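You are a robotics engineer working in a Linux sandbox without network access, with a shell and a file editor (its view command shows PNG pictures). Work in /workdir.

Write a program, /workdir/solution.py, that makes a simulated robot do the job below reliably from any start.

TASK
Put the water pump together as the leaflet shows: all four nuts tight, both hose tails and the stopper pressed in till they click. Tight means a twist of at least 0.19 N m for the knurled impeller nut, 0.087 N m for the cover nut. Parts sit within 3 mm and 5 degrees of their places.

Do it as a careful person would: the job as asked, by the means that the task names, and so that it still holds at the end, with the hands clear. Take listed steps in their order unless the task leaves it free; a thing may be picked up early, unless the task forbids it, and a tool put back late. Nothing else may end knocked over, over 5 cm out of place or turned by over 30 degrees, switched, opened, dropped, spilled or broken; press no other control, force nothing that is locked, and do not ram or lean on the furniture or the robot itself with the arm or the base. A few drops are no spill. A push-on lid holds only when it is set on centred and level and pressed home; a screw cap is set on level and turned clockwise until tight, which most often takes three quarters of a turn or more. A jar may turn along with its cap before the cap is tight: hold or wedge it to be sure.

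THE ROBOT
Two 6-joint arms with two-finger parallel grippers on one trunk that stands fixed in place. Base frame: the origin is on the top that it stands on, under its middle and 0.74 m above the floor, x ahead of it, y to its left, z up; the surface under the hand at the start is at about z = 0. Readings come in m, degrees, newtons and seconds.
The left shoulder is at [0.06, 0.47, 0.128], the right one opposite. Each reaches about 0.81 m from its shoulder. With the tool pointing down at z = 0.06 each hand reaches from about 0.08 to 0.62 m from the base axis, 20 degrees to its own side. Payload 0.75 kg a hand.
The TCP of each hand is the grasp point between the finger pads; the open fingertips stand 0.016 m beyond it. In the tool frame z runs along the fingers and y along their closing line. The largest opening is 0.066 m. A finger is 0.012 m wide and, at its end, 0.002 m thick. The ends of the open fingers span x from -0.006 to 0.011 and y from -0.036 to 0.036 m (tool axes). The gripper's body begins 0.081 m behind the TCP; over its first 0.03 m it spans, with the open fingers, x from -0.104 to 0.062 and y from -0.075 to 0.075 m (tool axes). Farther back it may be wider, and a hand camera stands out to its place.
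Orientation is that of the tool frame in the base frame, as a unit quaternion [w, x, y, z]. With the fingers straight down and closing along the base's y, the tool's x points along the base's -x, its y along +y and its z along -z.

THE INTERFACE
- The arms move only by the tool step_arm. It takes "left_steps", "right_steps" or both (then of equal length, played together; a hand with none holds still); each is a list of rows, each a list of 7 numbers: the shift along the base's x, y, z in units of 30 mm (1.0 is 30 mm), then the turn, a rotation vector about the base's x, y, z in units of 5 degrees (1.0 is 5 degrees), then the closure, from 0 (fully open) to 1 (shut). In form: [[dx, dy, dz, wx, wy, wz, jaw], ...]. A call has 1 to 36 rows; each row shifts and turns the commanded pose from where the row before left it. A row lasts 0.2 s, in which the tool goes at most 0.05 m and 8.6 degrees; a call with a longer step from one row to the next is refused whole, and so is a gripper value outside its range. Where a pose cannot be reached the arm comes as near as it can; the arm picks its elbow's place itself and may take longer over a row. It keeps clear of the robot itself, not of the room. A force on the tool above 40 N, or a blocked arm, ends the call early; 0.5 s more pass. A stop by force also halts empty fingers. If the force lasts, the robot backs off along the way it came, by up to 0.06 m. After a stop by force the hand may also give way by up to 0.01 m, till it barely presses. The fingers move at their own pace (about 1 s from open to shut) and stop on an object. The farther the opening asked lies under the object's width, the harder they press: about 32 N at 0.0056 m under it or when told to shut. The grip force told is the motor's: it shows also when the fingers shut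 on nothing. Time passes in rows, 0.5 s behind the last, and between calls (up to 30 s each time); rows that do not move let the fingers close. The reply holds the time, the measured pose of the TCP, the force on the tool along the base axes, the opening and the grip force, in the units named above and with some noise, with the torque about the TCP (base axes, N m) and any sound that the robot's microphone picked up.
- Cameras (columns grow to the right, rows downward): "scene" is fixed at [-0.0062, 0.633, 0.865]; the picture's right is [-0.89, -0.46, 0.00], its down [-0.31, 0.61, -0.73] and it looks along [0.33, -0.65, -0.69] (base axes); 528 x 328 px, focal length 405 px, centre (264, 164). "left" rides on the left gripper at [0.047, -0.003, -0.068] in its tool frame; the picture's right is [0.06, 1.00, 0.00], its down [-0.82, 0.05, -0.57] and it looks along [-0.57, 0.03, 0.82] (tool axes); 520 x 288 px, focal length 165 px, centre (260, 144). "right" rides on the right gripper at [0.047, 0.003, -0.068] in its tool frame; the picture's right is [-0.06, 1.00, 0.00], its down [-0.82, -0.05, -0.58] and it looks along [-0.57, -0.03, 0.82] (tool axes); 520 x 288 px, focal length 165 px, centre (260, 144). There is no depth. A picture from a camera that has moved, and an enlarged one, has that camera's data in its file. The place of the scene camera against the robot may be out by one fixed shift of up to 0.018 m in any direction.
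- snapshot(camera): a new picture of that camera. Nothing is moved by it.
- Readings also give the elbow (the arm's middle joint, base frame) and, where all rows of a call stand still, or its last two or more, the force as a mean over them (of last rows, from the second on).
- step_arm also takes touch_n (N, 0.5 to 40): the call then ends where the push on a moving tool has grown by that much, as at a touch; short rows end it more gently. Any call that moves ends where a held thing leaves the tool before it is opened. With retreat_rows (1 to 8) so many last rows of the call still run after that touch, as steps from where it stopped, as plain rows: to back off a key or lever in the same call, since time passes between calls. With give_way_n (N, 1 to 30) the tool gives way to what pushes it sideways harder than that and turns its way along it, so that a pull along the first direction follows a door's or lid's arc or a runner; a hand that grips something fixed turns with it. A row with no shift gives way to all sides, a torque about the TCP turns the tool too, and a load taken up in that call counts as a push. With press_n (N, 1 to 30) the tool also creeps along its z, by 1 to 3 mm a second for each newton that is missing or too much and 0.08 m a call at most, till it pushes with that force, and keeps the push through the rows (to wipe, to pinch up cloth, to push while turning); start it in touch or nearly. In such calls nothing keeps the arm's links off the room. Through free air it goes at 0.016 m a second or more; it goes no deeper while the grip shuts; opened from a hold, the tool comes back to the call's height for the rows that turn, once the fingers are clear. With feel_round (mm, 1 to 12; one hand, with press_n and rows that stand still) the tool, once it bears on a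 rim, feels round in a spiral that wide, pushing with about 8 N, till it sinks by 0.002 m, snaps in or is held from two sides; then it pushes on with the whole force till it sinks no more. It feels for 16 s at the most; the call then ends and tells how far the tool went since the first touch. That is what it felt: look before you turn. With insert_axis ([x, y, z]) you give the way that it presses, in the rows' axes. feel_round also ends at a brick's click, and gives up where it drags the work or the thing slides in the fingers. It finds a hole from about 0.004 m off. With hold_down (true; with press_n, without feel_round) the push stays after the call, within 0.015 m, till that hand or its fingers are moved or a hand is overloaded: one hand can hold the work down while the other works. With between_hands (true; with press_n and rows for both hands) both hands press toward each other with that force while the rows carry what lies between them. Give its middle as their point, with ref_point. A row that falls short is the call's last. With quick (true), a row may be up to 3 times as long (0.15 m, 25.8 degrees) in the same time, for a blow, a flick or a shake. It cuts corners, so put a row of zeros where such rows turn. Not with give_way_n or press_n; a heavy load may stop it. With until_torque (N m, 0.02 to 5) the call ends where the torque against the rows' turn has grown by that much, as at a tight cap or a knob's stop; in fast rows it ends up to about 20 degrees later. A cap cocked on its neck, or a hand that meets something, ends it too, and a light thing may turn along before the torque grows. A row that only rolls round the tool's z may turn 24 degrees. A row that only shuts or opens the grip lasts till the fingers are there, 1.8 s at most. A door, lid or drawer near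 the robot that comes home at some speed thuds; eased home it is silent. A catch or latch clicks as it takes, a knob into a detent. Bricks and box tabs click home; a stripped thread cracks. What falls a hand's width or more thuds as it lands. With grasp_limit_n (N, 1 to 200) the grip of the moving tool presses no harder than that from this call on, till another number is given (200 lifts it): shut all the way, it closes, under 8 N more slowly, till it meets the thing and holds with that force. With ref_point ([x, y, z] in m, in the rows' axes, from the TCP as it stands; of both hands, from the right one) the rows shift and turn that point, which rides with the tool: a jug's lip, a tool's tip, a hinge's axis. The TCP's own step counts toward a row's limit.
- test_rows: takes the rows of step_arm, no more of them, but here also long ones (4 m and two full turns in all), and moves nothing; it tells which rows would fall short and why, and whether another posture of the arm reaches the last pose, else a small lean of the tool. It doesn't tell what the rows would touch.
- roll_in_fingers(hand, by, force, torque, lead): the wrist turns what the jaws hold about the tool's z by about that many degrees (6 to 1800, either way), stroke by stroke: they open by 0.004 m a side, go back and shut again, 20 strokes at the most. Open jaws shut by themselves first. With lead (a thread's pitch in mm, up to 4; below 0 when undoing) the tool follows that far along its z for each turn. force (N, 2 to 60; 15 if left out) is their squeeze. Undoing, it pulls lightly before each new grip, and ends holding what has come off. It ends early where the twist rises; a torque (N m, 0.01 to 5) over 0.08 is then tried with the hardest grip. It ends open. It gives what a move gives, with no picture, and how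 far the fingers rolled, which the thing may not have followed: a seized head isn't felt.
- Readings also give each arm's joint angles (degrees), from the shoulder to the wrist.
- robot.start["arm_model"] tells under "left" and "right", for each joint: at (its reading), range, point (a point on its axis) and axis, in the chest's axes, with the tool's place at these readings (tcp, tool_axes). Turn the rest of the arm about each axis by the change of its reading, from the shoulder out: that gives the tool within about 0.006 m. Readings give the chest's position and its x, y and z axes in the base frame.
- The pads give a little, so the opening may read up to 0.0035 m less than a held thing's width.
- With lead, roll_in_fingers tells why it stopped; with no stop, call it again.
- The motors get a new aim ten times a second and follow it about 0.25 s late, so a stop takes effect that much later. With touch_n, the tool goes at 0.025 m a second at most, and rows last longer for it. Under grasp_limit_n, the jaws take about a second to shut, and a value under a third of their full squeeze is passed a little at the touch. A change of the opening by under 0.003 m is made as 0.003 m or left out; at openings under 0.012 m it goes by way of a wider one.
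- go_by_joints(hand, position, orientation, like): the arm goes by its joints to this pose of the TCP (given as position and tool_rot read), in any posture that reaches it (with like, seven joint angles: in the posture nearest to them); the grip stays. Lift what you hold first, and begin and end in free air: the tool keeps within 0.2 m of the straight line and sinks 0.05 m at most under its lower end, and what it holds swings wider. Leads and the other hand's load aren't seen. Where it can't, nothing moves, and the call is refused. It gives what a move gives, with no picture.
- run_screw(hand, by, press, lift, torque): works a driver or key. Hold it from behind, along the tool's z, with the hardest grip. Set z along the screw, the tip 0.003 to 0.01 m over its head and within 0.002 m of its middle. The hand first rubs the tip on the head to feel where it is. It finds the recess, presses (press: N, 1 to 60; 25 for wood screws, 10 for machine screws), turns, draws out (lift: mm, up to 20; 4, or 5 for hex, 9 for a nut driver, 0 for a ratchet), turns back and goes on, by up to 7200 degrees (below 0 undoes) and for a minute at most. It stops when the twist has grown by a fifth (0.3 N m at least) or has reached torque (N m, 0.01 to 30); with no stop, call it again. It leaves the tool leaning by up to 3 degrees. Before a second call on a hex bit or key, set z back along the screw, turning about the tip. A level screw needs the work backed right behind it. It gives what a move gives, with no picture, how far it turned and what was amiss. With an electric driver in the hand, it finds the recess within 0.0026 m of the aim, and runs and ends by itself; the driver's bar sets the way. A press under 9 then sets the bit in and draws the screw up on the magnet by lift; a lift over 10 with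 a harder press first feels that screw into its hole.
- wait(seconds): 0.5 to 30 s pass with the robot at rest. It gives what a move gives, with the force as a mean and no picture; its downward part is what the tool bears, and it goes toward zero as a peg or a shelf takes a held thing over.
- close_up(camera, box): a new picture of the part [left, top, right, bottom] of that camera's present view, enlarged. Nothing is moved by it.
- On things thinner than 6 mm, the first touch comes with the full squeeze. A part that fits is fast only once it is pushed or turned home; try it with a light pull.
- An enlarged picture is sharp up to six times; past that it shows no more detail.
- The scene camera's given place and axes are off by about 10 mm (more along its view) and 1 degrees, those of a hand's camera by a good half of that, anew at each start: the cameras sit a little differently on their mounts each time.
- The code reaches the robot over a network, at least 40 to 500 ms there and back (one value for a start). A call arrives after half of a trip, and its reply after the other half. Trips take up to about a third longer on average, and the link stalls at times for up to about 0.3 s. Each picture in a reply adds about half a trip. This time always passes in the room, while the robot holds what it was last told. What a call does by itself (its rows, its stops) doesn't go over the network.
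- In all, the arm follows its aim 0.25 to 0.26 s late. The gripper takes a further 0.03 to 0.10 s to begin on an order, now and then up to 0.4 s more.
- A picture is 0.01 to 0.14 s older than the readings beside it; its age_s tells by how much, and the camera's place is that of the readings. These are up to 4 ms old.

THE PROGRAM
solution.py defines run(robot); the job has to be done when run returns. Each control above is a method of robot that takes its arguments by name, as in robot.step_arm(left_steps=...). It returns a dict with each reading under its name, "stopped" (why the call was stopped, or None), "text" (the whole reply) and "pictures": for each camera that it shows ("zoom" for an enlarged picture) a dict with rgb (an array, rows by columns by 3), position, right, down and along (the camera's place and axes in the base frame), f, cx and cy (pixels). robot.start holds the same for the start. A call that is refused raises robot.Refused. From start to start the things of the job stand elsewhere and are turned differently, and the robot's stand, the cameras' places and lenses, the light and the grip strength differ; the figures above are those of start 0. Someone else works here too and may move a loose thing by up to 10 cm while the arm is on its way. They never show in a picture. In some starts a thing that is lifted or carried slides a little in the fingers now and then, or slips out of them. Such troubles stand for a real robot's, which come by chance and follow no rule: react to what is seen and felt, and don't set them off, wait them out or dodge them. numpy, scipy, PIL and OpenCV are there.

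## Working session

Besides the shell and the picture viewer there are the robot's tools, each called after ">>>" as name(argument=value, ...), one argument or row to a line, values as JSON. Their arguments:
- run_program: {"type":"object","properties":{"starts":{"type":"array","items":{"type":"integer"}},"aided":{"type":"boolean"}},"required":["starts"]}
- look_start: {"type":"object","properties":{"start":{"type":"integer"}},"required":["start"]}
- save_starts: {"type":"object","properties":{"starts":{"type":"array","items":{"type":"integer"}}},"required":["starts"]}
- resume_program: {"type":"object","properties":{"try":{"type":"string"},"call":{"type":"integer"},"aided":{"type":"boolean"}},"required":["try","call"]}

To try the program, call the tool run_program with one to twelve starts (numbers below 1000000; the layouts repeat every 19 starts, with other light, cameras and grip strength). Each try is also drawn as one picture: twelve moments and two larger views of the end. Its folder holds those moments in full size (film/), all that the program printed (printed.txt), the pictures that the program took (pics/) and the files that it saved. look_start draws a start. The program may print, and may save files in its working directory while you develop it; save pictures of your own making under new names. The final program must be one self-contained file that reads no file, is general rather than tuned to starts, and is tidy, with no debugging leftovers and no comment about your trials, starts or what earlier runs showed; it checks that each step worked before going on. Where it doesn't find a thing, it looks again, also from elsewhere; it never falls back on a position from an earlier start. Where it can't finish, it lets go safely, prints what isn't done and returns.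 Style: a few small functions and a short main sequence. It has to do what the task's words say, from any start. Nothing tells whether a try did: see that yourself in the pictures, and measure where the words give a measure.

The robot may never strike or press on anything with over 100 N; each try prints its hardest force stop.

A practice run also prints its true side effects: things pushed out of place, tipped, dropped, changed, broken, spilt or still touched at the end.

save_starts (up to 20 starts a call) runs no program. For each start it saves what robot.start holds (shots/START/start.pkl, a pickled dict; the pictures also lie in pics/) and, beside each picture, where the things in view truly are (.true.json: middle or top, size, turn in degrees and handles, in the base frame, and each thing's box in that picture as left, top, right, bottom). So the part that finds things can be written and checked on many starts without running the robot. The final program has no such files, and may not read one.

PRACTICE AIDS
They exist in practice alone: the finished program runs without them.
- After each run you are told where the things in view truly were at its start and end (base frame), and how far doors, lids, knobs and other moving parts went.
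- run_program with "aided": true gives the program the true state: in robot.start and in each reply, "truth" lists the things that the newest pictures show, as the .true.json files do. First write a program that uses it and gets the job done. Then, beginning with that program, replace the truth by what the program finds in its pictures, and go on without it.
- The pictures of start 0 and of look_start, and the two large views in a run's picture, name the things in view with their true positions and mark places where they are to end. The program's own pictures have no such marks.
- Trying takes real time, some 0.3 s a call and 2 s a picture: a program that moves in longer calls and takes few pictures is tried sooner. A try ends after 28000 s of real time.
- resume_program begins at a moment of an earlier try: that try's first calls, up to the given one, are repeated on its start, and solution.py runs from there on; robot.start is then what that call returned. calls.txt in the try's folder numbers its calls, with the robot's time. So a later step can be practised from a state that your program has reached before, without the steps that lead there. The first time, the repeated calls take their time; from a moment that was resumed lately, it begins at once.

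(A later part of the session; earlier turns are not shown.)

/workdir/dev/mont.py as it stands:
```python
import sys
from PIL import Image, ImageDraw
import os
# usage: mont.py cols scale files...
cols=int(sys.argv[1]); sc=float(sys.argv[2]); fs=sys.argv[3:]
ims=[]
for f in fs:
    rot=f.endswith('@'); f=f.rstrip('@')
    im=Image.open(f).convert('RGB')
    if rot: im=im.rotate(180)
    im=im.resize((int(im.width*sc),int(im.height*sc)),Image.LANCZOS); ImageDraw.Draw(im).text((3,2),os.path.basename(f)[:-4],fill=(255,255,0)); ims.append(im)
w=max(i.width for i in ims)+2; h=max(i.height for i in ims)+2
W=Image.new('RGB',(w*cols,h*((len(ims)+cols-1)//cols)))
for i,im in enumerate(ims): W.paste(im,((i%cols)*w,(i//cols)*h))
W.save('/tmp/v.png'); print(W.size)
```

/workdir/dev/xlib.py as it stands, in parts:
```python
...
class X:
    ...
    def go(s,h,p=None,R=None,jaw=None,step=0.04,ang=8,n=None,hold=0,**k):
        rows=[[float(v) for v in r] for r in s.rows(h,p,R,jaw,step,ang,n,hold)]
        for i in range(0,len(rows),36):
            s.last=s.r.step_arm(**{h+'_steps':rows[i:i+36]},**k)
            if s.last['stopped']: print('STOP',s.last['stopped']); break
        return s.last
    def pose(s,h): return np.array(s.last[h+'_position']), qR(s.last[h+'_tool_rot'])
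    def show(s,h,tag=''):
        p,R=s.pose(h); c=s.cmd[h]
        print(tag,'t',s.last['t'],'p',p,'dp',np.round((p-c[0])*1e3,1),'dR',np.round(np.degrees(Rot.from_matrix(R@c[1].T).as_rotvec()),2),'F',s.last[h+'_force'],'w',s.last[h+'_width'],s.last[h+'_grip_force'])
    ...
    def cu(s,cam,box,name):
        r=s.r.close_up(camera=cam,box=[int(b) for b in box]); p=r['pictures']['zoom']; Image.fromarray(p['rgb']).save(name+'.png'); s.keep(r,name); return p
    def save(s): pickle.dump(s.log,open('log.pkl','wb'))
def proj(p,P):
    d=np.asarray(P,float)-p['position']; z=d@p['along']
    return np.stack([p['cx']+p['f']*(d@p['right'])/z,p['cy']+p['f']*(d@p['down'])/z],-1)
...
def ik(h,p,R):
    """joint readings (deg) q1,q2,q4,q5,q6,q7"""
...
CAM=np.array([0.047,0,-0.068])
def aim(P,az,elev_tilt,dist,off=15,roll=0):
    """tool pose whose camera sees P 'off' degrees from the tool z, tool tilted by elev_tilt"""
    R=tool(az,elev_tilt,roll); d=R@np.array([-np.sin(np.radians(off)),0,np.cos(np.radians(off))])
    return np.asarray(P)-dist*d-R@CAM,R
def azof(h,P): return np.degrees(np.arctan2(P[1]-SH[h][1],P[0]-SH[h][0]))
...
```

>>> run_program(
  starts=[0],
  aided=true,
)

```text
start 0: the program ran to its end; ended at 86 s after 82 calls; force stops 0; side effects: none; picture: runs/007_start0/film.png
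truly, at the start (base frame, m): ceramic seal ring middle [0.312, 0.094, 0.016], turned -84.0 degrees; sprung shaft seal middle [0.438, 0.002, 0.019], turned -85.0 degrees; brass impeller middle [0.202, 0.141, 0.019], turned 12.0 degrees; pump gasket middle [0.4, 0.095, 0.026], turned -90.0 degrees; pump cover middle [0.364, -0.424, 0.046], turned -46.0 degrees; inlet strainer middle [0.369, -0.277, 0.028], turned 25.0 degrees; knurled impeller nut middle [0.48, -0.179, 0.018], turned 180.0 degrees; cover nut middle [0.282, 0.016, 0.017], turned -177.0 degrees; cover nut middle [0.422, -0.238, 0.017], turned -177.0 degrees; cover nut middle [0.495, -0.133, 0.017], turned -176.0 degrees; black hose tail middle [0.17, -0.347, 0.014], turned 62.0 degrees; orange hose tail middle [0.491, -0.069, 0.026], turned 33.0 degrees; priming stopper middle [0.203, -0.145, 0.019], turned 133.0 degrees; pump motor middle [0.33, -0.15, 0.098], turned -90.0 degrees; pump work board middle [0.475, -0.15, 0.006], turned -90.0 degrees; nut driver middle [0.5, -0.35, 0.027], turned -90.0 degrees
truly, at the end (base frame, m): sprung shaft seal middle [0.438, 0.002, 0.019], turned -85.0 degrees; brass impeller middle [0.201, 0.14, 0.019], turned 12.0 degrees; pump gasket middle [0.399, 0.095, 0.026], turned -90.0 degrees; pump cover middle [0.364, -0.425, 0.046], turned -46.0 degrees; inlet strainer middle [0.319, -0.255, 0.028], turned 26.0 degrees; knurled impeller nut middle [0.48, -0.179, 0.018], turned 180.0 degrees; cover nut middle [0.495, -0.133, 0.017], turned -173.0 degrees; black hose tail middle [0.17, -0.347, 0.014], turned 62.0 degrees; orange hose tail middle [0.491, -0.07, 0.026], turned 34.0 degrees; priming stopper middle [0.203, -0.146, 0.019], turned 133.0 degrees;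 gasket rest middle [0.4, 0.095, 0.018], turned -90.0 degrees; pump work board middle [0.475, -0.15, 0.006], turned -90.0 degrees; pump motor middle [0.317, -0.168, 0.098], turned -72.0 degrees; pump leaflet middle [0.643, -0.02, 0.145], turned -90.0 degrees; nut driver middle [0.5, -0.35, 0.027], turned -90.0 degrees
'priming stopper', 'centre': [0.203, -0.145, 0.019], 'size': [0.014, 0.014, 0.03], 'yaw': 133.0, 'tilt': 90, 'foot_top_z': [0.01, 0.027]}]
priming stopper t 54.2 p [ 0.1924 -0.1804  0.0799] dp [ 9.2  9.6 -4. ] dR [-5.46  3.14  0.66] F [3.1, 7.7, -0.4] w 0.0659 0.0
nobox priming stopper [{'name': 'priming stopper', 'centre': [0.203, -0.146, 0.019], 'size': [0.014, 0.014, 0.03], 'yaw': 133.0, 'tilt': 90, 'foot_top_z': [0.01, 0.028]}]
brass impeller t 64.2 p [0.2148 0.1146 0.0724] dp [0.8 1.4 2.6] dR [-0.28 -0.22  0.48] F [1.3, -0.4, 4.0] w 0.0659 0.0
nobox brass impeller [{'name': 'brass impeller', 'centre': [0.201, 0.14, 0.019], 'size': [0.057, 0.057, 0.014], 'yaw': 12.0, 'tilt': 0, 'foot_top_z': [0.012, 0.026]}]
brass impeller t 66.6 p [0.1809 0.1874 0.0792] dp [-1.6  1.3 -4.7] dR [0.79 0.67 0.25] F [2.7, -7.7, -0.6] w 0.0659 0.0
nobox brass impeller [{'name': 'brass impeller', 'centre': [0.201, 0.14, 0.019], 'size': [0.057, 0.057, 0.014], 'yaw': 12.0, 'tilt': 0, 'foot_top_z': [0.012, 0.026]}]
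ceramic seal ring t 72.3 p [0.3272 0.0698 0.0686] dp [-1.7  1.   1.8] dR [-0.36  0.06  0.22] F [1.8, -1.9, 3.4] w 0.0659 0.1
nobox ceramic seal ring [{'name': 'ceramic seal ring', 'centre': [0.312, 0.093, 0.016], 'size': [0.03, 0.03, 0.009], 'yaw': -84.0, 'tilt': 0, 'foot_top_z': [0.012, 0.021]}]
ceramic seal ring t 74.7 p [0.282  0.136  0.0721] dp [-2.6  1.2 -8.8] dR [ 1.08  0.8  -0.03] F [5.1, -7.9, -1.0] w 0.0659 0.0
nobox ceramic seal ring [{'name': 'ceramic seal ring', 'centre': [0.312, 0.093, 0.016], 'size': [0.03, 0.03, 0.009], 'yaw': -84.0, 'tilt': 0, 'foot_top_z': [0.012, 0.021]}]
pump gasket t 80.2 p [0.4156 0.0747 0.0923] dp [ -1.9  -0.9 -14.2] dR [0.78 0.91 0.16] F [8.3, -9.4, 1.7] w 0.0659 0.1
nobox pump gasket [{'name': 'pump gasket', 'centre': [0.399, 0.095, 0.026], 'size': [0.116, 0.116, 0.003], 'yaw': -90.0, 'tilt': 0, 'foot_top_z': [0.024, 0.027]}]
pump gasket t 82.6 p [0.3503 0.1478 0.0991] dp [ -1.3  -0.6 -11.1] dR [ 1.1   1.18 -0.25] F [6.1, -8.2, -0.5] w 0.0659 0.0
nobox pump gasket [{'name': 'pump gasket', 'centre': [0.399, 0.095, 0.026], 'size': [0.116, 0.116, 0.003], 'yaw': -90.0, 'tilt': 0, 'foot_top_z': [0.024, 0.027]}]
unreach sprung shaft seal 0
sprung shaft seal t 85.0 p [0.4063 0.0441 0.0807] dp [-0.8  3.9 -3.2] dR [0.41 0.41 0.35] F [-6.6, 9.4, -0.8] w 0.0659 0.0
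nobox sprung shaft seal [{'name': 'sprung shaft seal', 'centre': [0.438, 0.002, 0.019], 'size': [0.024, 0.024, 0.014], 'yaw': -85.0, 'tilt': 0, 'foot_top_z': [0.012, 0.026]}]
```

```bash
cd /workdir; head -c 600 runs/007_start0/printed.txt; grep -v nobox runs/007_start0/printed.txt | tail -n +2 | cut -c1-150; cd runs/007_start0;  python3 ../../dev/mont.py 4 0.76 *[01].png
```

```text
<class 'list'> {'name': 'ceramic seal ring', 'centre': [0.312, 0.094, 0.016], 'size': [0.03, 0.03, 0.009], 'yaw': -84.0, 'tilt': 0, 'foot_top_z': [0.012, 0.021]}
pump motor t 4.1 p [ 0.3449 -0.1322  0.2452] dp [-1.9 -2.2  4.7] dR [ 0.78  0.23 -0.3 ] F [2.2, 1.7, 5.4] w 0.0659 0.1
nobox pump motor [{'name': 'pump motor', 'centre': [0.33, -0.15, 0.098], 'size': [0.14, 0.14, 0.172], 'yaw': -90.0, 'tilt': 0, 'foot_top_z': [0.012, 0.184]}]
pump motor t 7.1 p [ 0.2634 -0.2281  0.2087] dp [-1.6 -1.   0. ] dR [-0.1   0.63  0.57] F [3.9, 5.7, 2.7] w 0.0659 0.0
nobox pump motor [{'name': 'pump motor', 'pump motor t 4.1 p [ 0.3449 -0.1322  0.2452] dp [-1.9 -2.2  4.7] dR [ 0.78  0.23 -0.3 ] F [2.2, 1.7, 5.4] w 0.0659 0.1
pump motor t 7.1 p [ 0.2634 -0.2281  0.2087] dp [-1.6 -1.   0. ] dR [-0.1   0.63  0.57] F [3.9, 5.7, 2.7] w 0.0659 0.0
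pump cover t 12.6 p [ 0.3851 -0.4217  0.1471] dp [-3.4 -1.4  6.7] dR [ 1.18 -0.37 -0.  ] F [-0.3, 0.4, 3.7] w 0.0659 0.2
pump cover t 15.1 p [ 0.2832 -0.4369  0.1438] dp [-1.9 -1.   3.2] dR [0.53 0.05 0.63] F [5.1, 2.9, 3.0] w 0.0659 0.1
inlet strainer t 20.6 p [ 0.3914 -0.2651  0.0949] dp [-2.1 -3.4  6.2] dR [ 0.79 -0.25  0.06] F [0.4, 1.7, 4.2] w 0.0659 0.0
inlet strainer t 23.0 p [ 0.3179 -0.312   0.099 ] dp [-2.9 -4.9 -0.3] dR [0.24 0.84 0.68] F [6.2, 5.0, 1.8] w 0.0659 0.1
cover nut t 28.7 p [ 0.4466 -0.225   0.0675] dp [-1.5 -3.7  4.6] dR [ 1.05  0.07 -0.39] F [3.2, 1.1, 3.7] w 0.0659 0.1
cover nut t 31.1 p [ 0.3803 -0.2667  0.0732] dp [-3.5 -4.2 -5.5] dR [0.19 1.29 0.18] F [7.8, 5.0, -0.6] w 0.0659 0.1
knurled impeller nut t 36.8 p [ 0.5011 -0.1673  0.0666] dp [-1.  -3.6  0.2] dR [ 0.86  0.35 -0.2 ] F [4.9, 1.4, 4.2] w 0.0659 0.1
unreach orange hose tail 0
black hose tail t 43.3 p [ 0.1884 -0.3291  0.0821] dp [-0.9 -3.6  7.4] dR [ 0.93  0.17 -0.14] F [-0.7, 0.4, 4.9] w 0.0659 0.0
black hose tail t 45.3 p [ 0.1431 -0.3796  0.0882] dp [11.   9.7  2.9] dR [-3.5   4.15  0.53] F [3.1, 5.1, 2.9] w 0.0659 0.1
priming stopper t 51.8 p [ 0.2179 -0.1049  0.0801] dp [ 2.7 12.4 10.3] dR [-3.78  3.28 -0.68] F [-8.4, 2.6, 14.7] w 0.0646 0.1
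priming stopper t 54.2 p [ 0.1924 -0.1804  0.0799] dp [ 9.2  9.6 -4. ] dR [-5.46  3.14  0.66] F [3.1, 7.7, -0.4] w 0.0659 0.0
brass impeller t 64.2 p [0.2148 0.1146 0.0724] dp [0.8 1.4 2.6] dR [-0.28 -0.22  0.48] F [1.3, -0.4, 4.0] w 0.0659 0.0
brass impeller t 66.6 p [0.1809 0.1874 0.0792] dp [-1.6  1.3 -4.7] dR [0.79 0.67 0.25] F [2.7, -7.7, -0.6] w 0.0659 0.0
ceramic seal ring t 72.3 p [0.3272 0.0698 0.0686] dp [-1.7  1.   1.8] dR [-0.36  0.06  0.22] F [1.8, -1.9, 3.4] w 0.0659 0.1
ceramic seal ring t 74.7 p [0.282  0.136  0.0721] dp [-2.6  1.2 -8.8] dR [ 1.08  0.8  -0.03] F [5.1, -7.9, -1.0] w 0.0659 0.0
pump gasket t 80.2 p [0.4156 0.0747 0.0923] dp [ -1.9  -0.9 -14.2] dR [0.78 0.91 0.16] F [8.3, -9.4, 1.7] w 0.0659 0.1
pump gasket t 82.6 p [0.3503 0.1478 0.0991] dp [ -1.3  -0.6 -11.1] dR [ 1.1   1.18 -0.25] F [6.1, -8.2, -0.5] w 0.0659 0.0
unreach sprung shaft seal 0
sprung shaft seal t 85.0 p [0.4063 0.0441 0.0807] dp [-0.8  3.9 -3.2] dR [0.41 0.41 0.35] F [-6.6, 9.4, -0.8] w 0.0659 0.0
(1588, 1100)
```

View /tmp/v.png

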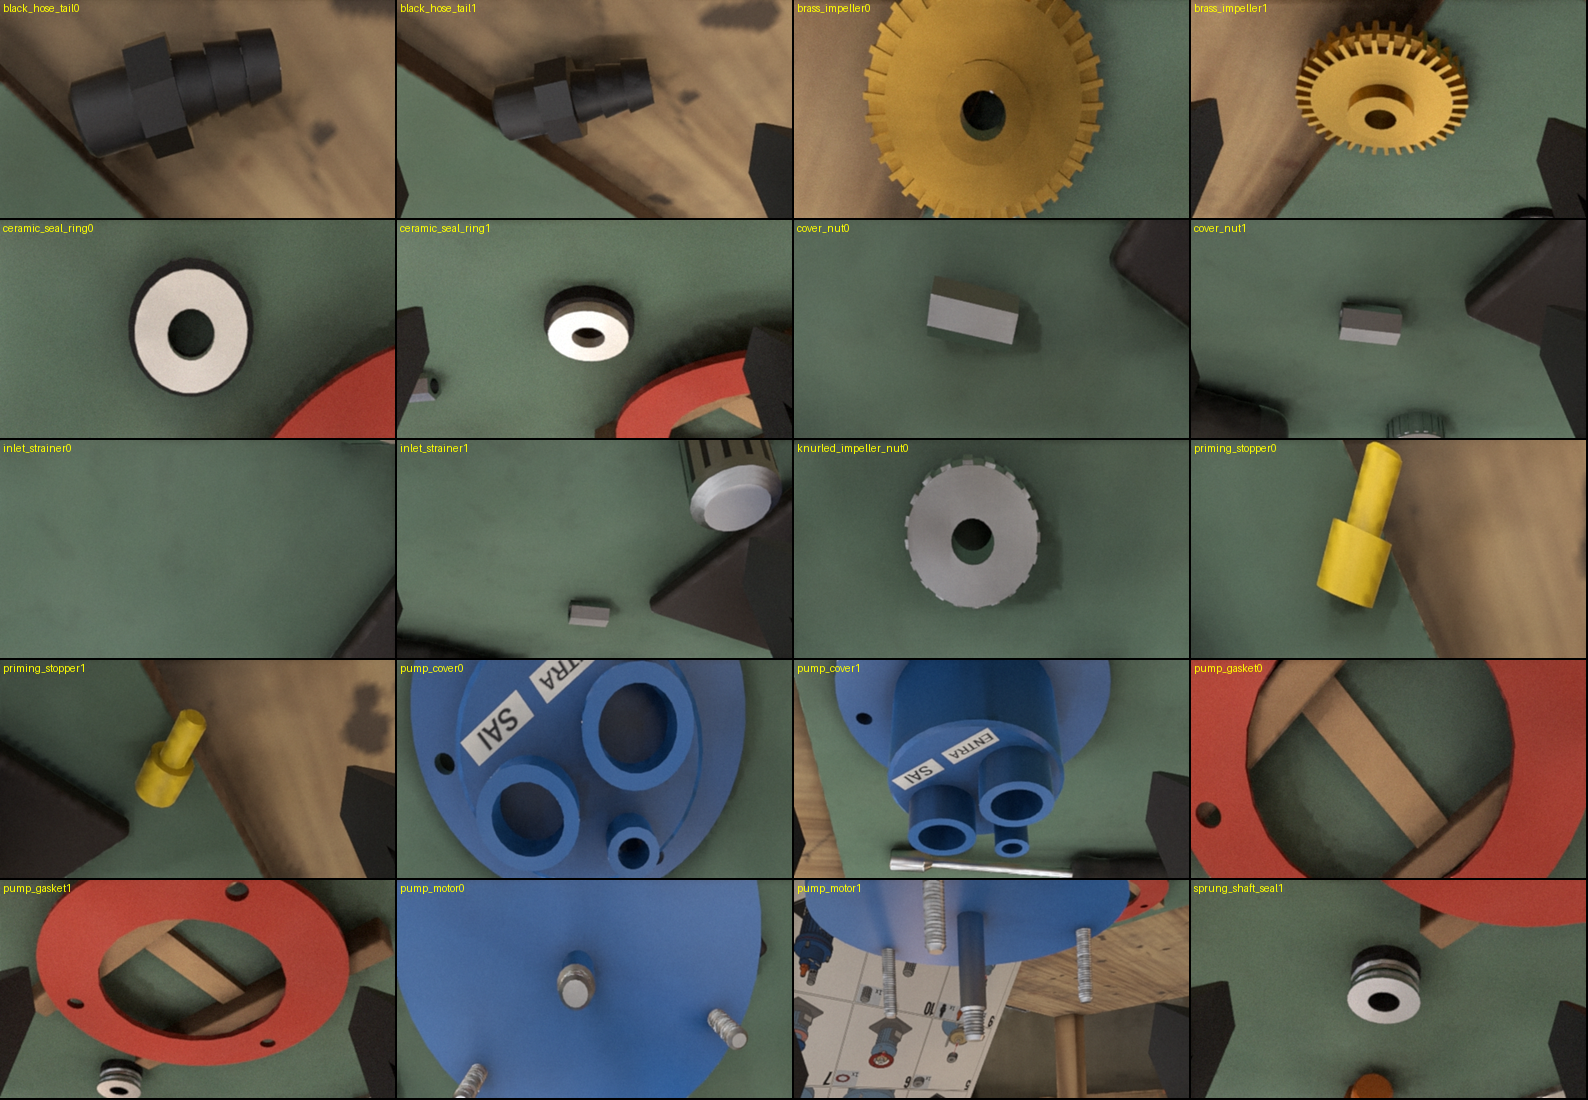

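```bash
cd /workdir; cat >> dev/xlib.py <<'E'
def cuat(x,h,P,rad,tag):
    p0,R=x.pose(h); sg=1 if h=='right' else -1
    al=np.array([-0.57,-0.03*sg,0.82]); ri=np.array([-0.06*sg,1,0]); al/=np.linalg.norm(al); ri-=al*(ri@al); ri/=np.linalg.norm(ri)
    p=dict(position=p0+R@(CAM+[0,0.003*sg,0]),right=R@ri,along=R@al,down=R@np.cross(al,ri),f=164.6,cx=260,cy=144)
    c=proj(p,P); s=min(144,max(24,164.6*rad/((P-p['position'])@p['along'])))
    c=np.clip(c,[s*1.8,s],[520-s*1.8,288-s])
    return x.cu(h,np.clip([c[0]-s*1.8,c[1]-s,c[0]+s*1.8,c[1]+s],0,[520,288,520,288]),tag)
def truth(r,name): return [t for t in r['truth'] if t['name']==name]
E
cat > dev/e4.py <<'E'
def run(robot):
    t0=time.time(); x=X(robot); rng=np.random.default_rng(0)
    M=np.array(truth(robot.start,'pump motor')[0]['centre']); M[2]=0.15
    h='right' if M[1]<0 else 'left'; o='left' if h=='right' else 'right'
    az=azof(h,M); k=0
    while k<22:
        a=az+rng.uniform(-70,70); tl=rng.uniform(0,45) if k>3 else 0; roll=rng.uniform(-25,25)
        p,R=aim(M,a,tl,rng.uniform(0.17,0.24),rng.uniform(12,22),roll)
        q=ik(h,p,R)
        if q is None or q[1]>0.59 or q[0][4]>120 or p[2]<0.205: continue
        x.go(h,p,R,hold=2); cuat(x,h,M,0.085,f'm{k:02d}'); k+=1
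    p,R=aim(M,az,15,0.17,18)
    x.go(h,p,R,hold=2); cuat(x,h,M,0.085,f's00'); k=1
    for ax in range(3):
        for d in [3,3,3,-3,-3,-3,-3]:
            p=p+np.eye(3)[ax]*d*1e-3; x.go(h,p,R,hold=1); x.show(h,f'{ax} {d}'); cuat(x,h,M,0.085,f's{k:02d}'); k+=1
    x.save(); print('real',t0,time.time())
E
cat dev/xlib.py dev/e4.py > solution.py
```

```text
(no output)
```

>>> run_program(
  starts=[0,9],
  aided=true,
)

```text
start 0: the program ran to its end; ended at 93 s after 88 calls; force stops 0; side effects: none; picture: runs/008_start0/film.png
truly, at the start (base frame, m): ceramic seal ring middle [0.312, 0.094, 0.016], turned -84.0 degrees; sprung shaft seal middle [0.438, 0.002, 0.019], turned -85.0 degrees; brass impeller middle [0.202, 0.141, 0.019], turned 12.0 degrees; pump gasket middle [0.4, 0.095, 0.026], turned -90.0 degrees; pump cover middle [0.364, -0.424, 0.046], turned -46.0 degrees; inlet strainer middle [0.369, -0.277, 0.028], turned 25.0 degrees; knurled impeller nut middle [0.48, -0.179, 0.018], turned 180.0 degrees; cover nut middle [0.282, 0.016, 0.017], turned -177.0 degrees; cover nut middle [0.422, -0.238, 0.017], turned -177.0 degrees; cover nut middle [0.495, -0.133, 0.017], turned -176.0 degrees; black hose tail middle [0.17, -0.347, 0.014], turned 62.0 degrees; orange hose tail middle [0.491, -0.069, 0.026], turned 33.0 degrees; priming stopper middle [0.203, -0.145, 0.019], turned 133.0 degrees; pump motor middle [0.33, -0.15, 0.098], turned -90.0 degrees; pump work board middle [0.475, -0.15, 0.006], turned -90.0 degrees; nut driver middle [0.5, -0.35, 0.027], turned -90.0 degrees
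truly, at the end (base frame, m): ceramic seal ring middle [0.312, 0.094, 0.016], turned -84.0 degrees; sprung shaft seal middle [0.438, 0.002, 0.019], turned -85.0 degrees; brass impeller middle [0.202, 0.141, 0.019], turned 12.0 degrees; pump gasket middle [0.4, 0.095, 0.026], turned -90.0 degrees; pump cover middle [0.364, -0.424, 0.046], turned -46.0 degrees; knurled impeller nut middle [0.48, -0.179, 0.018], turned 180.0 degrees; cover nut middle [0.282, 0.016, 0.017], turned -177.0 degrees; cover nut middle [0.422, -0.238, 0.017], turned -177.0 degrees; cover nut middle [0.495, -0.133, 0.017], turned -176.0 degrees; black hose tail middle [0.17, -0.347, 0.014], turned 62.0 degrees; orange hose tail middle [0.491, -0.069, 0.026], turned 33.0 degrees; priming stopper middle [0.203, -0.145, 0.019], turned 133.0 degrees; pump motor middle [0.33, -0.15, 0.098], turned -90.0 degrees; pump work board middle [0.475, -0.15, 0.006], turned -90.0 degrees; nut driver middle [0.5, -0.35, 0.027], turned -90.0 degrees; gasket rest middle [0.4, 0.095, 0.018], turned -90.0 degrees
0 3 t 65.4 p [ 0.3089 -0.178   0.24  ] dp [-5.  -5.4  0.9] dR [0.56 0.68 0.14] F [-6.0, -6.8, -5.3] w 0.0659 0.1
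0 3 t 66.8 p [ 0.3119 -0.1782  0.2396] dp [-5.  -5.6  0.5] dR [0.7 0.6 0.3] F [-5.4, -5.3, -4.9] w 0.0659 0.0
0 3 t 68.2 p [ 0.3146 -0.1777  0.2405] dp [-5.3 -5.1  1.4] dR [0.55 0.66 0.3 ] F [-5.8, -5.4, -4.8] w 0.0659 0.1
0 -3 t 69.5 p [ 0.3148 -0.1773  0.2408] dp [-2.1 -4.7  1.7] dR [0.7 0.6 0.3] F [-2.3, -3.3, -2.0] w 0.0659 0.2
0 -3 t 70.9 p [ 0.3127 -0.1754  0.2409] dp [-1.2 -2.8  1.8] dR [0.65 0.71 0.31] F [0.8, 0.3, -0.2] w 0.0659 0.0
0 -3 t 72.3 p [ 0.3099 -0.1745  0.239 ] dp [-1.  -1.9 -0.1] dR [0.55 0.93 0.27] F [4.6, 3.9, 5.1] w 0.0659 0.2
0 -3 t 73.6 p [ 0.3078 -0.1739  0.2372] dp [-0.1 -1.3 -1.9] dR [0.3  1.19 0.28] F [7.0, 5.7, 4.2] w 0.0659 0.0
1 3 t 75.0 p [ 0.3062 -0.1726  0.2372] dp [-1.7 -3.  -1.9] dR [0.3  1.19 0.28] F [4.6, 3.2, 1.6] w 0.0659 0.1
1 3 t 76.3 p [ 0.3048 -0.1714  0.2372] dp [-3.1 -4.8 -1.9] dR [0.29 1.18 0.38] F [-3.7, -4.4, -4.3] w 0.0659 0.0
1 3 t 77.7 p [ 0.3039 -0.1684  0.2402] dp [-4.  -4.8  1.1] dR [0.75 0.77 0.27] F [-4.0, -6.5, -4.6] w 0.0659 0.1
1 -3 t 79.1 p [ 0.3039 -0.1684  0.2402] dp [-4.  -1.8  1.1] dR [0.75 0.77 0.27] F [-1.7, -0.9, -1.0] w 0.0659 0.0
1 -3 t 80.5 p [ 0.306  -0.1709  0.2394] dp [-1.9 -1.3  0.3] dR [0.45 0.88 0.26] F [3.6, 5.1, 3.6] w 0.0659 0.1
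1 -3 t 81.8 p [ 0.3057 -0.1731  0.2361] dp [-2.2 -0.5 -3. ] dR [0.1  1.09 0.25] F [5.8, 7.1, 3.6] w 0.0659 0.1
1 -3 t 83.2 p [ 0.3061 -0.1761  0.2343] dp [-1.8 -0.5 -4.8] dR [-0.16  1.35  0.36] F [6.0, 7.2, 5.0] w 0.0659 0.0
2 3 t 84.6 p [ 0.3062 -0.1771  0.2344] dp [-1.7 -1.5 -7.7] dR [-0.27  1.31  0.3 ] F [3.2, 3.5, -0.9] w 0.0659 0.1
2 3 t 85.9 p [ 0.305  -0.1785  0.2349] dp [ -2.9  -2.9 -10.2] dR [-0.72  1.73  0.3 ] F [-0.4, 1.0, -6.0] w 0.0659 0.0
2 3 t 87.3 p [ 0.3053 -0.1784  0.2384] dp [-2.6 -2.8 -9.7] dR [-0.57  1.68  0.31] F [-1.1, 0.8, -6.9] w 0.0659 0.0
2 -3 t 88.7 p [ 0.306  -0.1782  0.2386] dp [-1.9 -2.6 -6.5] dR [-0.46  1.48  0.2 ] F [4.2, 5.1, 2.0] w 0.0659 0.1
2 -3 t 90.1 p [ 0.3069 -0.1771  0.2389] dp [-1.  -1.5 -3.2] dR [-0.11  1.26  0.2 ] F [6.3, 6.9, 4.5] w 0.0659 0.1
2 -3 t 91.4 p [ 0.3068 -0.1774  0.2355] dp [-1.1 -1.8 -3.6] dR [-0.11  1.26  0.2 ] F [6.2, 7.3, 5.1] w 0.0659 0.0
2 -3 t 92.8 p [ 0.3068 -0.1775  0.2326] dp [-1.1 -1.9 -3.5] dR [-0.11  1.26  0.2 ] F [5.6, 7.4, 4.1] w 0.0659 0.0
real 1798925072.7206976 1798925163.206802

start 9: the program ran to its end; ended at 89 s after 88 calls; force stops 0; side effects: none; picture: runs/008_start9/film.png
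truly, at the start (base frame, m): ceramic seal ring middle [0.208, 0.035, 0.016], turned 29.0 degrees; sprung shaft seal middle [0.187, 0.12, 0.012], turned 56.0 degrees; brass impeller middle [0.22, 0.419, 0.019], turned 29.0 degrees; pump gasket middle [0.4, 0.395, 0.026], turned -90.0 degrees; pump cover middle [0.294, -0.219, 0.043], turned 93.0 degrees; inlet strainer middle [0.461, 0.146, 0.028], turned -2.0 degrees; knurled impeller nut middle [0.207, 0.181, 0.018], turned 30.0 degrees; cover nut middle [0.319, 0.24, 0.017], turned -175.0 degrees; cover nut middle [0.283, 0.059, 0.017], turned -176.0 degrees; cover nut middle [0.421, 0.156, 0.017], turned -176.0 degrees; black hose tail middle [0.389, -0.091, 0.026], turned -149.0 degrees; orange hose tail middle [0.217, -0.114, 0.026], turned 144.0 degrees; priming stopper middle [0.234, 0.133, 0.019], turned -122.0 degrees; pump motor middle [0.33, 0.15, 0.098], turned -90.0 degrees; gasket rest middle [0.4, 0.395, 0.018], turned -90.0 degrees; pump work board middle [0.475, 0.15, 0.006], turned -90.0 degrees
truly, at the end (base frame, m): ceramic seal ring middle [0.208, 0.035, 0.016], turned 29.0 degrees; sprung shaft seal middle [0.187, 0.12, 0.012], turned 56.0 degrees; brass impeller middle [0.22, 0.419, 0.019], turned 29.0 degrees; pump gasket middle [0.4, 0.395, 0.026], turned -90.0 degrees; pump cover middle [0.294, -0.219, 0.043], turned 93.0 degrees; inlet strainer middle [0.461, 0.146, 0.028], turned -2.0 degrees; knurled impeller nut middle [0.207, 0.181, 0.018], turned 30.0 degrees; cover nut middle [0.319, 0.24, 0.017], turned -175.0 degrees; cover nut middle [0.283, 0.059, 0.017], turned -176.0 degrees; cover nut middle [0.421, 0.156, 0.017], turned -176.0 degrees; black hose tail middle [0.389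, -0.091, 0.026], turned -149.0 degrees; orange hose tail middle [0.217, -0.114, 0.026], turned 144.0 degrees; priming stopper middle [0.234, 0.133, 0.019], turned -122.0 degrees; pump motor middle [0.33, 0.15, 0.098], turned -90.0 degrees; pump work board middle [0.475, 0.15, 0.006], turned -90.0 degrees; gasket rest middle [0.4, 0.395, 0.018], turned -90.0 degrees
0 3 t 62.8 p [0.3116 0.1757 0.2388] dp [-2.3  3.1 -0.3] dR [ 0.14  0.48 -0.28] F [-5.1, 5.6, -5.2] w 0.066 0.0
0 3 t 64.0 p [0.3142 0.1751 0.2389] dp [-2.7  2.5 -0.2] dR [ 0.23  0.44 -0.16] F [-6.5, 6.3, -5.6] w 0.066 0.1
0 3 t 65.4 p [0.3167 0.1747 0.238 ] dp [-3.2  2.1 -1.1] dR [ 0.23  0.44 -0.16] F [-4.9, 6.2, -6.3] w 0.066 0.0
0 -3 t 66.7 p [0.3167 0.1747 0.238 ] dp [-0.2  2.1 -1.1] dR [ 0.23  0.44 -0.16] F [1.2, -0.2, 2.8] w 0.066 0.1
0 -3 t 68.0 p [0.3149 0.173  0.2381] dp [ 1.   0.4 -1. ] dR [ 0.24  0.43 -0.26] F [2.7, -1.4, 2.1] w 0.066 0.1
0 -3 t 69.3 p [0.3123 0.1718 0.237 ] dp [ 1.4 -0.8 -2.1] dR [ 0.33  0.64 -0.27] F [4.4, -3.7, 2.6] w 0.066 0.1
0 -3 t 70.6 p [0.3101 0.1713 0.235 ] dp [ 2.2 -1.3 -4.1] dR [ 0.58  0.9  -0.28] F [5.6, -4.7, 3.7] w 0.066 0.0
1 3 t 71.9 p [0.3081 0.1737 0.2323] dp [ 0.2 -1.9 -6.8] dR [ 0.94  1.13 -0.22] F [5.3, -8.0, 4.2] w 0.066 0.0
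1 3 t 73.3 p [0.3086 0.1776 0.2326] dp [ 0.7 -1.  -6.5] dR [ 0.89  1.03 -0.22] F [5.9, -7.3, 3.9] w 0.066 0.1
1 3 t 74.6 p [0.3088 0.1806 0.2328] dp [ 0.9 -1.  -6.3] dR [ 0.89  1.03 -0.22] F [6.3, -7.3, 3.4] w 0.066 0.0
1 -3 t 75.9 p [0.3088 0.1806 0.2329] dp [ 0.9  2.  -6.2] dR [ 0.89  1.03 -0.22] F [3.4, -3.4, 1.5] w 0.066 0.0
1 -3 t 77.2 p [0.3077 0.1788 0.2341] dp [-0.2  3.2 -5. ] dR [ 0.84  0.91 -0.26] F [-3.5, 3.1, -4.5] w 0.066 0.0
1 -3 t 78.6 p [0.3066 0.1761 0.2367] dp [-1.3  3.5 -2.4] dR [ 0.49  0.7  -0.27] F [-4.4, 5.4, -5.3] w 0.066 0.1
1 -3 t 79.9 p [0.3067 0.1732 0.2377] dp [-1.2  3.6 -1.4] dR [ 0.29  0.54 -0.27] F [-5.4, 6.6, -4.1] w 0.066 0.1
2 3 t 81.2 p [0.3068 0.1728 0.2397] dp [-1.1  3.2 -2.4] dR [ 0.18  0.59 -0.28] F [-4.2, 6.6, -5.1] w 0.066 0.0
2 3 t 82.5 p [0.3064 0.1724 0.2427] dp [-1.5  2.8 -2.4] dR [ 0.18  0.59 -0.28] F [-4.8, 5.9, -5.3] w 0.066 0.0
2 3 t 83.8 p [0.3065 0.1725 0.2462] dp [-1.4  2.9 -1.9] dR [ 0.18  0.59 -0.28] F [-4.4, 6.2, -5.7] w 0.066 0.1
2 -3 t 85.1 p [0.3067 0.1723 0.2463] dp [-1.2  2.7  1.2] dR [ 0.12  0.49 -0.17] F [-3.4, 2.2, 0.1] w 0.066 0.0
2 -3 t 86.4 p [0.3074 0.1712 0.2454] dp [-0.5  1.6  3.3] dR [-0.13  0.21 -0.22] F [1.5, -1.6, 4.0] w 0.066 0.0
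2 -3 t 87.8 p [0.3074 0.1709 0.2431] dp [-0.5  1.3  4. ] dR [-0.13  0.21 -0.22] F [2.3, -0.7, 4.4] w 0.066 0.0
2 -3 t 89.1 p [0.3075 0.1708 0.2406] dp [-0.4  1.2  4.5] dR [-0.28  0.16 -0.22] F [0.1, -1.1, 4.1] w 0.066 0.0
real 1798925072.4559484 1798925160.943345
```

```bash
cd /workdir; cat > dev/vis0.py <<'E'
import numpy as np, cv2, pickle
from scipy.spatial.transform import Rotation as Rot
def pose(p=(0,0,0),R=np.eye(3)):
    T=np.eye(4); T[:3,:3]=R; T[:3,3]=p; return T
def turn(v): return Rot.from_rotvec(np.radians(v)).as_matrix()
def carry(T,P): return np.asarray(P)@T[:3,:3].T+T[:3,3]
inv=np.linalg.inv
class Shape:
    """bodies: (x, y, [(r, z, rim?), ...]) in mm"""
    def __init__(s,*bodies,n=48):
        seg=[];P=[];Tg=[];N=[]
        for b in bodies:
            x,y,prof=b[:3]; pr=np.array([q[:2] for q in prof],float); m=b[3] if len(b)>3 else n
            d=np.diff(pr,axis=0); nr=np.c_[d[:,1],-d[:,0]]; nr/=np.linalg.norm(nr,axis=1)[:,None]
            for i in range(len(d)): seg.append([x,y,*pr[i],*pr[i+1]])
            th=(np.arange(m)+.5)*2*np.pi/m; c,sn=np.cos(th),np.sin(th)
            for i,q in enumerate(prof):
                if q[0]<=0 or (len(q)>2 and not q[2]): continue
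                nn=nr[max(i-1,0)]+nr[min(i,len(d)-1)]
                P.append(np.c_[x+q[0]*c,y+q[0]*sn,np.full(m,q[1])]); Tg.append(np.c_[-sn,c,0*c]); N.append(np.c_[nn[0]*c,nn[0]*sn,np.full(m,nn[1])])
        s.seg=np.array(seg)*1e-3; s.P=np.vstack(P)*1e-3; s.T=np.vstack(Tg); s.N=np.vstack(N)
    def edges(s,eye):
        x,y,r0,z0,r1,z1=s.seg[s.seg[:,5]-s.seg[:,3]>0.0025].T
        k=(r1-r0)/(z1-z0); rho=np.hypot(eye[0]-x,eye[1]-y); phi=np.arctan2(eye[1]-y,eye[0]-x)
        a=np.arccos(np.clip((r0+k*(eye[2]-z0))/rho,-1,1))
        P,T,N=[s.P],[s.T],[s.N]
        for th in(phi+a,phi-a):
            c,sn=np.cos(th),np.sin(th)
            for u in np.linspace(.1,.9,7):
                r=r0+u*(r1-r0); P.append(np.c_[x+r*c,y+r*sn,z0+u*(z1-z0)]); T.append(np.c_[k*c,k*sn,1+0*k]); N.append(np.c_[c,sn,-k])
        return np.vstack(P),np.vstack(T),np.vstack(N)
    def cast(s,o,d):
        """first hit t (in units of d) and segment"""
        x,y,r0,z0,r1,z1=s.seg.T[:,:,None]; o=np.broadcast_to(o,d.shape)
        ox,oy,oz=o[:,0]-x,o[:,1]-y,o[:,2]; dx,dy,dz=d.T
        flat=np.abs(z1-z0)<1e-9
        with np.errstate(all='ignore'):
            k=np.where(flat,0,(r1-r0)/(z1-z0)); e=r0+k*(oz-z0)
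            A=dx*dx+dy*dy-(k*dz)**2; B=ox*dx+oy*dy-k*dz*e; C=ox*ox+oy*oy-e*e; D=np.sqrt(B*B-A*C)
            best=np.full(A.shape,np.inf)
            for t in((-B-D)/A,(-B+D)/A):
                z=oz+t*dz; best=np.where(~flat&(t>0)&((z-z0)*(z-z1)<=0)&(t<best),t,best)
            t=(z0-oz)/dz; r=np.hypot(ox+t*dx,oy+t*dy)
            best=np.where(flat&(t>0)&((r-r0)*(r-r1)<=0),t,best)
        return best.min(0),best.argmin(0)
class View:
    def __init__(s,p):
        s.rgb=p['rgb']; s.f=p['f']; s.c=np.array([p['cx'],p['cy']])-0.5
        R=np.c_[p['right'],p['down'],p['along']]; s.T=pose(p['position'],Rot.from_matrix(R).as_matrix())
        s.img=cv2.GaussianBlur(np.sqrt(s.rgb.astype(np.float32))*16,(0,0),0.8)
    def px(s,Pc): return s.f*Pc[...,:2]/Pc[...,2:]+s.c
def visible(sh,T):
    eye=inv(T)[:3,3]; P,Tg,N=sh.edges(eye); Q=P+N*1.5e-4
    return np.flatnonzero(sh.cast(Q,eye-Q)[0]>1)
def search(v,sh,T,idx,reach):
    P,Tg,_=sh.edges(inv(T)[:3,3]); Pc=carry(T,P[idx]); u=v.px(Pc); t=v.px(Pc+Tg[idx]@T[:3,:3].T*1e-4)-u
    t/=np.linalg.norm(t,axis=1)[:,None]+1e-12; n=np.c_[-t[:,1],t[:,0]]
    s=np.arange(-reach-2,reach+3.); prof=0
    for o in(-1.5,0,1.5):
        g=(u[:,None]+n[:,None]*s[:,None]+o*t[:,None]).astype(np.float32)
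        prof=prof+cv2.remap(v.img,g[...,0],g[...,1],cv2.INTER_LINEAR,borderMode=cv2.BORDER_REPLICATE)/3
    g=np.linalg.norm(prof[:,2:]-prof[:,:-2],axis=2)/2
    m=g[:,1:-1]; peak=(m>=g[:,:-2])&(m>=g[:,2:])
    sc=np.where(peak,np.minimum(m,12)+0.1*m,0)*np.exp(-.5*(s[2:-2]/(0.7*reach))**2); j=sc.argmax(1); i=np.arange(len(j))
    a,b,c=g[i,j],g[i,j+1],g[i,j+2]; off=s[j+2]+np.clip(.5*(a-c)/np.minimum(a-2*b+c,-1e-6),-.5,.5)
    h,w=v.rgb.shape[:2]; ok=(u[:,0]>3)&(u[:,0]<w-4)&(u[:,1]>3)&(u[:,1]<h-4)&(Pc[:,2]>0.01)
    return u+n*off[:,None],n,np.clip((b-1.5)/6,0,1)*ok*peak[i,j],off
def nudge(T,x): 
    return pose(T[:3,3]+x[:3]*1e-3,turn(x[3:])@T[:3,:3])
def fit(v,sh,T,reaches=(16,12,8,5,3,3),sig=(10,10,10,10,10,10)):
    for reach in reaches:
        idx=visible(sh,T); q,n,w,off=search(v,sh,T,idx,reach); P=sh.edges(inv(T)[:3,3])[0][idx]
        tot=np.zeros(6)
        for it in range(3):
            Pc=carry(T,P); r=((q-v.px(Pc))*n).sum(1)
            g=np.c_[n,-(n*Pc[:,:2]).sum(1)/Pc[:,2]]*v.f/Pc[:,2:]
            J=np.c_[g*1e-3,np.radians(np.cross(Pc-T[:3,3],g))]
            W=w/(1+(r/(reach/4))**2)**(1+(it>0))/(reach/3)**2; L=np.diag(1/np.array(sig,float)**2)
            x=np.linalg.solve(J.T@(J*W[:,None])+L,J.T@(W*r)-L@tot); tot+=x; T=nudge(T,x)
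    return T,(w*(np.abs(r)<1.2)).sum()/max(1,len(w)),np.sqrt((W*r*r).sum()/(W.sum()+1e-9))
def draw(v,items,sc=1):
    im=cv2.resize(v.rgb,None,fx=sc,fy=sc,interpolation=cv2.INTER_CUBIC)
    for sh,T in items:
        P=sh.edges(inv(T)[:3,3])[0][visible(sh,T)]
        for u in (v.px(carry(T,P))+.5)*sc-.5:
            if np.abs(u).max()<5000: cv2.circle(im,tuple(np.round(u*4).astype(int).tolist()),3,(255,0,255),-1,cv2.LINE_AA,2)
    return im
def sheet(ims,cols,path='/tmp/v.png',sc=1):
    ims=[cv2.resize(i,None,fx=sc,fy=sc,interpolation=cv2.INTER_AREA) for i in ims]
    h=max(i.shape[0] for i in ims); w=max(i.shape[1] for i in ims); W=np.zeros((h*((len(ims)+cols-1)//cols),w*cols,3),np.uint8)
    for k,i in enumerate(ims): W[k//cols*h:k//cols*h+i.shape[0],k%cols*w:k%cols*w+i.shape[1]]=i
    cv2.imwrite(path,W[...,::-1])
def load(run): return {d['name']:d for d in pickle.load(open(f'/workdir/runs/{run}/log.pkl','rb'))}
def view(d): return View(list(d['pictures'].values())[0])
def bundle(make,par,views,Ts,free,reaches=(8,6,4,3,3)):
    """fit shape parameters and poses together"""
    par=dict(par); Ts=list(Ts)
    for reach in reaches:
        sh=make(**par); shs=[make(**{**par,k:par[k]+0.01}) for k in free]; H=np.eye(len(free))*0.05; b=np.zeros(len(free))
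        for i,v in enumerate(views):
            T=Ts[i]=fit(v,sh,Ts[i],(reach,reach))[0]
            idx=visible(sh,T); q,n,w,off=search(v,sh,T,idx,reach); eye=inv(T)[:3,3]
            Pc=carry(T,sh.edges(eye)[0][idx]); u=v.px(Pc); r=((q-u)*n).sum(1)
            g=np.c_[n,-(n*Pc[:,:2]).sum(1)/Pc[:,2]]*v.f/Pc[:,2:]; J=np.c_[g*1e-3,np.radians(np.cross(Pc-T[:3,3],g))]
            K=np.stack([((v.px(carry(T,s.edges(eye)[0][idx]))-u)*n).sum(1)/0.01 for s in shs],1)
            W=w/(1+(r/(reach/3))**2); A=inv(J.T@(J*W[:,None])+np.eye(6)*1e-3); C=K.T@(J*W[:,None])
            H+=K.T@(K*W[:,None])-C@A@C.T; b+=K.T@(W*r)-C@A@(J.T@(W*r))
        for k,dx in zip(free,np.linalg.solve(H,b)): par[k]+=dx
    return par,Ts
E
cat > /tmp/t.py <<'E'
exec(open('/workdir/dev/vis0.py').read())
def motor(R=58,th=12,sr=48,sh=28,sd=3,a1=0,a2=120,a3=240,H=46,h1=34,r1=5,r2=4,st=2,tt=3):
    B=[(0,0,[(0,-th),(R,-th),(R,0),(0,0)],120),(0,0,[(r1,0,0),(r1,h1),(r2,h1,0),(r2,H-1,0),(tt,H),(0,H)],20)]
    for a in(a1,a2,a3): B.append((sr*np.cos(np.radians(a)),sr*np.sin(np.radians(a)),[(sd,0,0),(sd,sh-1,0),(st,sh),(0,sh)],16))
    return Shape(*B)
if __name__=='__main__':
    L=load('008_start0'); ims=[]
    for k in ['m00','m04','m05','m06','m07','m08']:
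        v=view(L[k]); T=inv(v.T)@pose([0.33,-0.15,0.138]); ims.append(draw(v,[(motor(),T)]))
    sheet(ims,3)
E
python3 /tmp/t.py; cp /tmp/t.py dev/meas_motor.py
```

```text
(no output)
```

View /tmp/v.png

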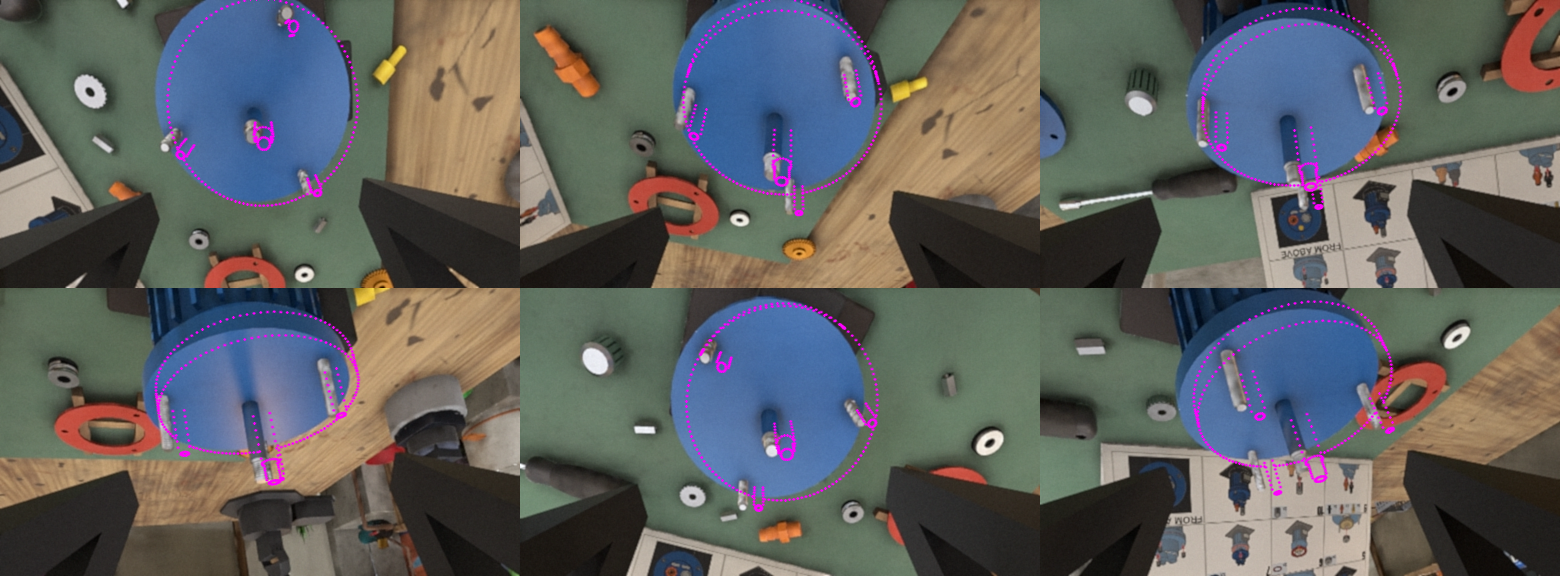

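```bash
cd /workdir; cat > /tmp/t.py <<'E'
exec(open('/workdir/dev/meas_motor.py').read().split("if __name__")[0])
import time
rng=np.random.default_rng(0)
def multi(v,sh,T,n=12,s=(5,5,5,2,2,2)):
    res=[fit(v,sh,nudge(T,rng.normal(size=6)*s*(i>0)),sig=(10,10,10,3,3,3)) for i in range(n)]
    return max(res,key=lambda r:r[1])
L=load('008_start0'); ks=[k for k in L if k[0]=='m']; vs=[view(L[k]) for k in ks]
t=time.time()
res=[multi(v,motor(),inv(v.T)@pose([0.33,-0.15,0.138])) for v in vs]; print(time.time()-t,np.round([r[1] for r in res],2))
par=dict(R=58,th=12,sr=48,sh=28,sd=3,a1=0,a2=120,a3=240,H=46,h1=34,r1=5,r2=4,st=2,tt=3); Ts=[r[0] for r in res]
for it in range(2):
    par,Ts=bundle(motor,par,vs,Ts,['th','sr','sh','sd','a2','a3','H','h1','r1','r2','st','tt'])
    print({k:round(float(v),2) for k,v in par.items()})
    res=[multi(v,motor(**par),T,6,(2,2,2,2,2,2)) for v,T in zip(vs,Ts)]; Ts=[r[0] for r in res]; print(np.round([r[1] for r in res],2))
sheet([draw(vs[i],[(motor(**par),Ts[i])],1.5) for i in [0,5,6,8]],2)
E
python3 /tmp/t.py
```

```text
6.261358737945557 [0.68 0.8  0.68 0.72 0.74 0.8  0.74 0.77 0.8  0.87 0.88 0.8  0.83 0.76
 0.86 0.78 0.45 0.87 0.72 0.74 0.37 0.74]
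{'R': 58.0, 'th': 12.18, 'sr': 48.94, 'sh': 29.98, 'sd': 2.93, 'a1': 0.0, 'a2': 119.92, 'a3': 240.16, 'H': 47.04, 'h1': 34.57, 'r1': 4.77, 'r2': 4.01, 'st': 1.97, 'tt': 3.0}
[0.82 0.9  0.85 0.9  0.84 0.93 0.84 0.91 0.84 0.94 0.95 0.88 0.87 0.9
 0.87 0.88 0.48 0.92 0.84 0.83 0.36 0.9 ]
{'R': 58.0, 'th': 12.26, 'sr': 48.95, 'sh': 30.05, 'sd': 2.93, 'a1': 0.0, 'a2': 119.91, 'a3': 240.16, 'H': 47.09, 'h1': 34.57, 'r1': 4.76, 'r2': 3.97, 'st': 1.97, 'tt': 3.0}
[0.82 0.9  0.85 0.9  0.84 0.93 0.85 0.92 0.84 0.94 0.95 0.88 0.87 0.9
 0.88 0.88 0.49 0.92 0.85 0.83 0.89 0.9 ]
```

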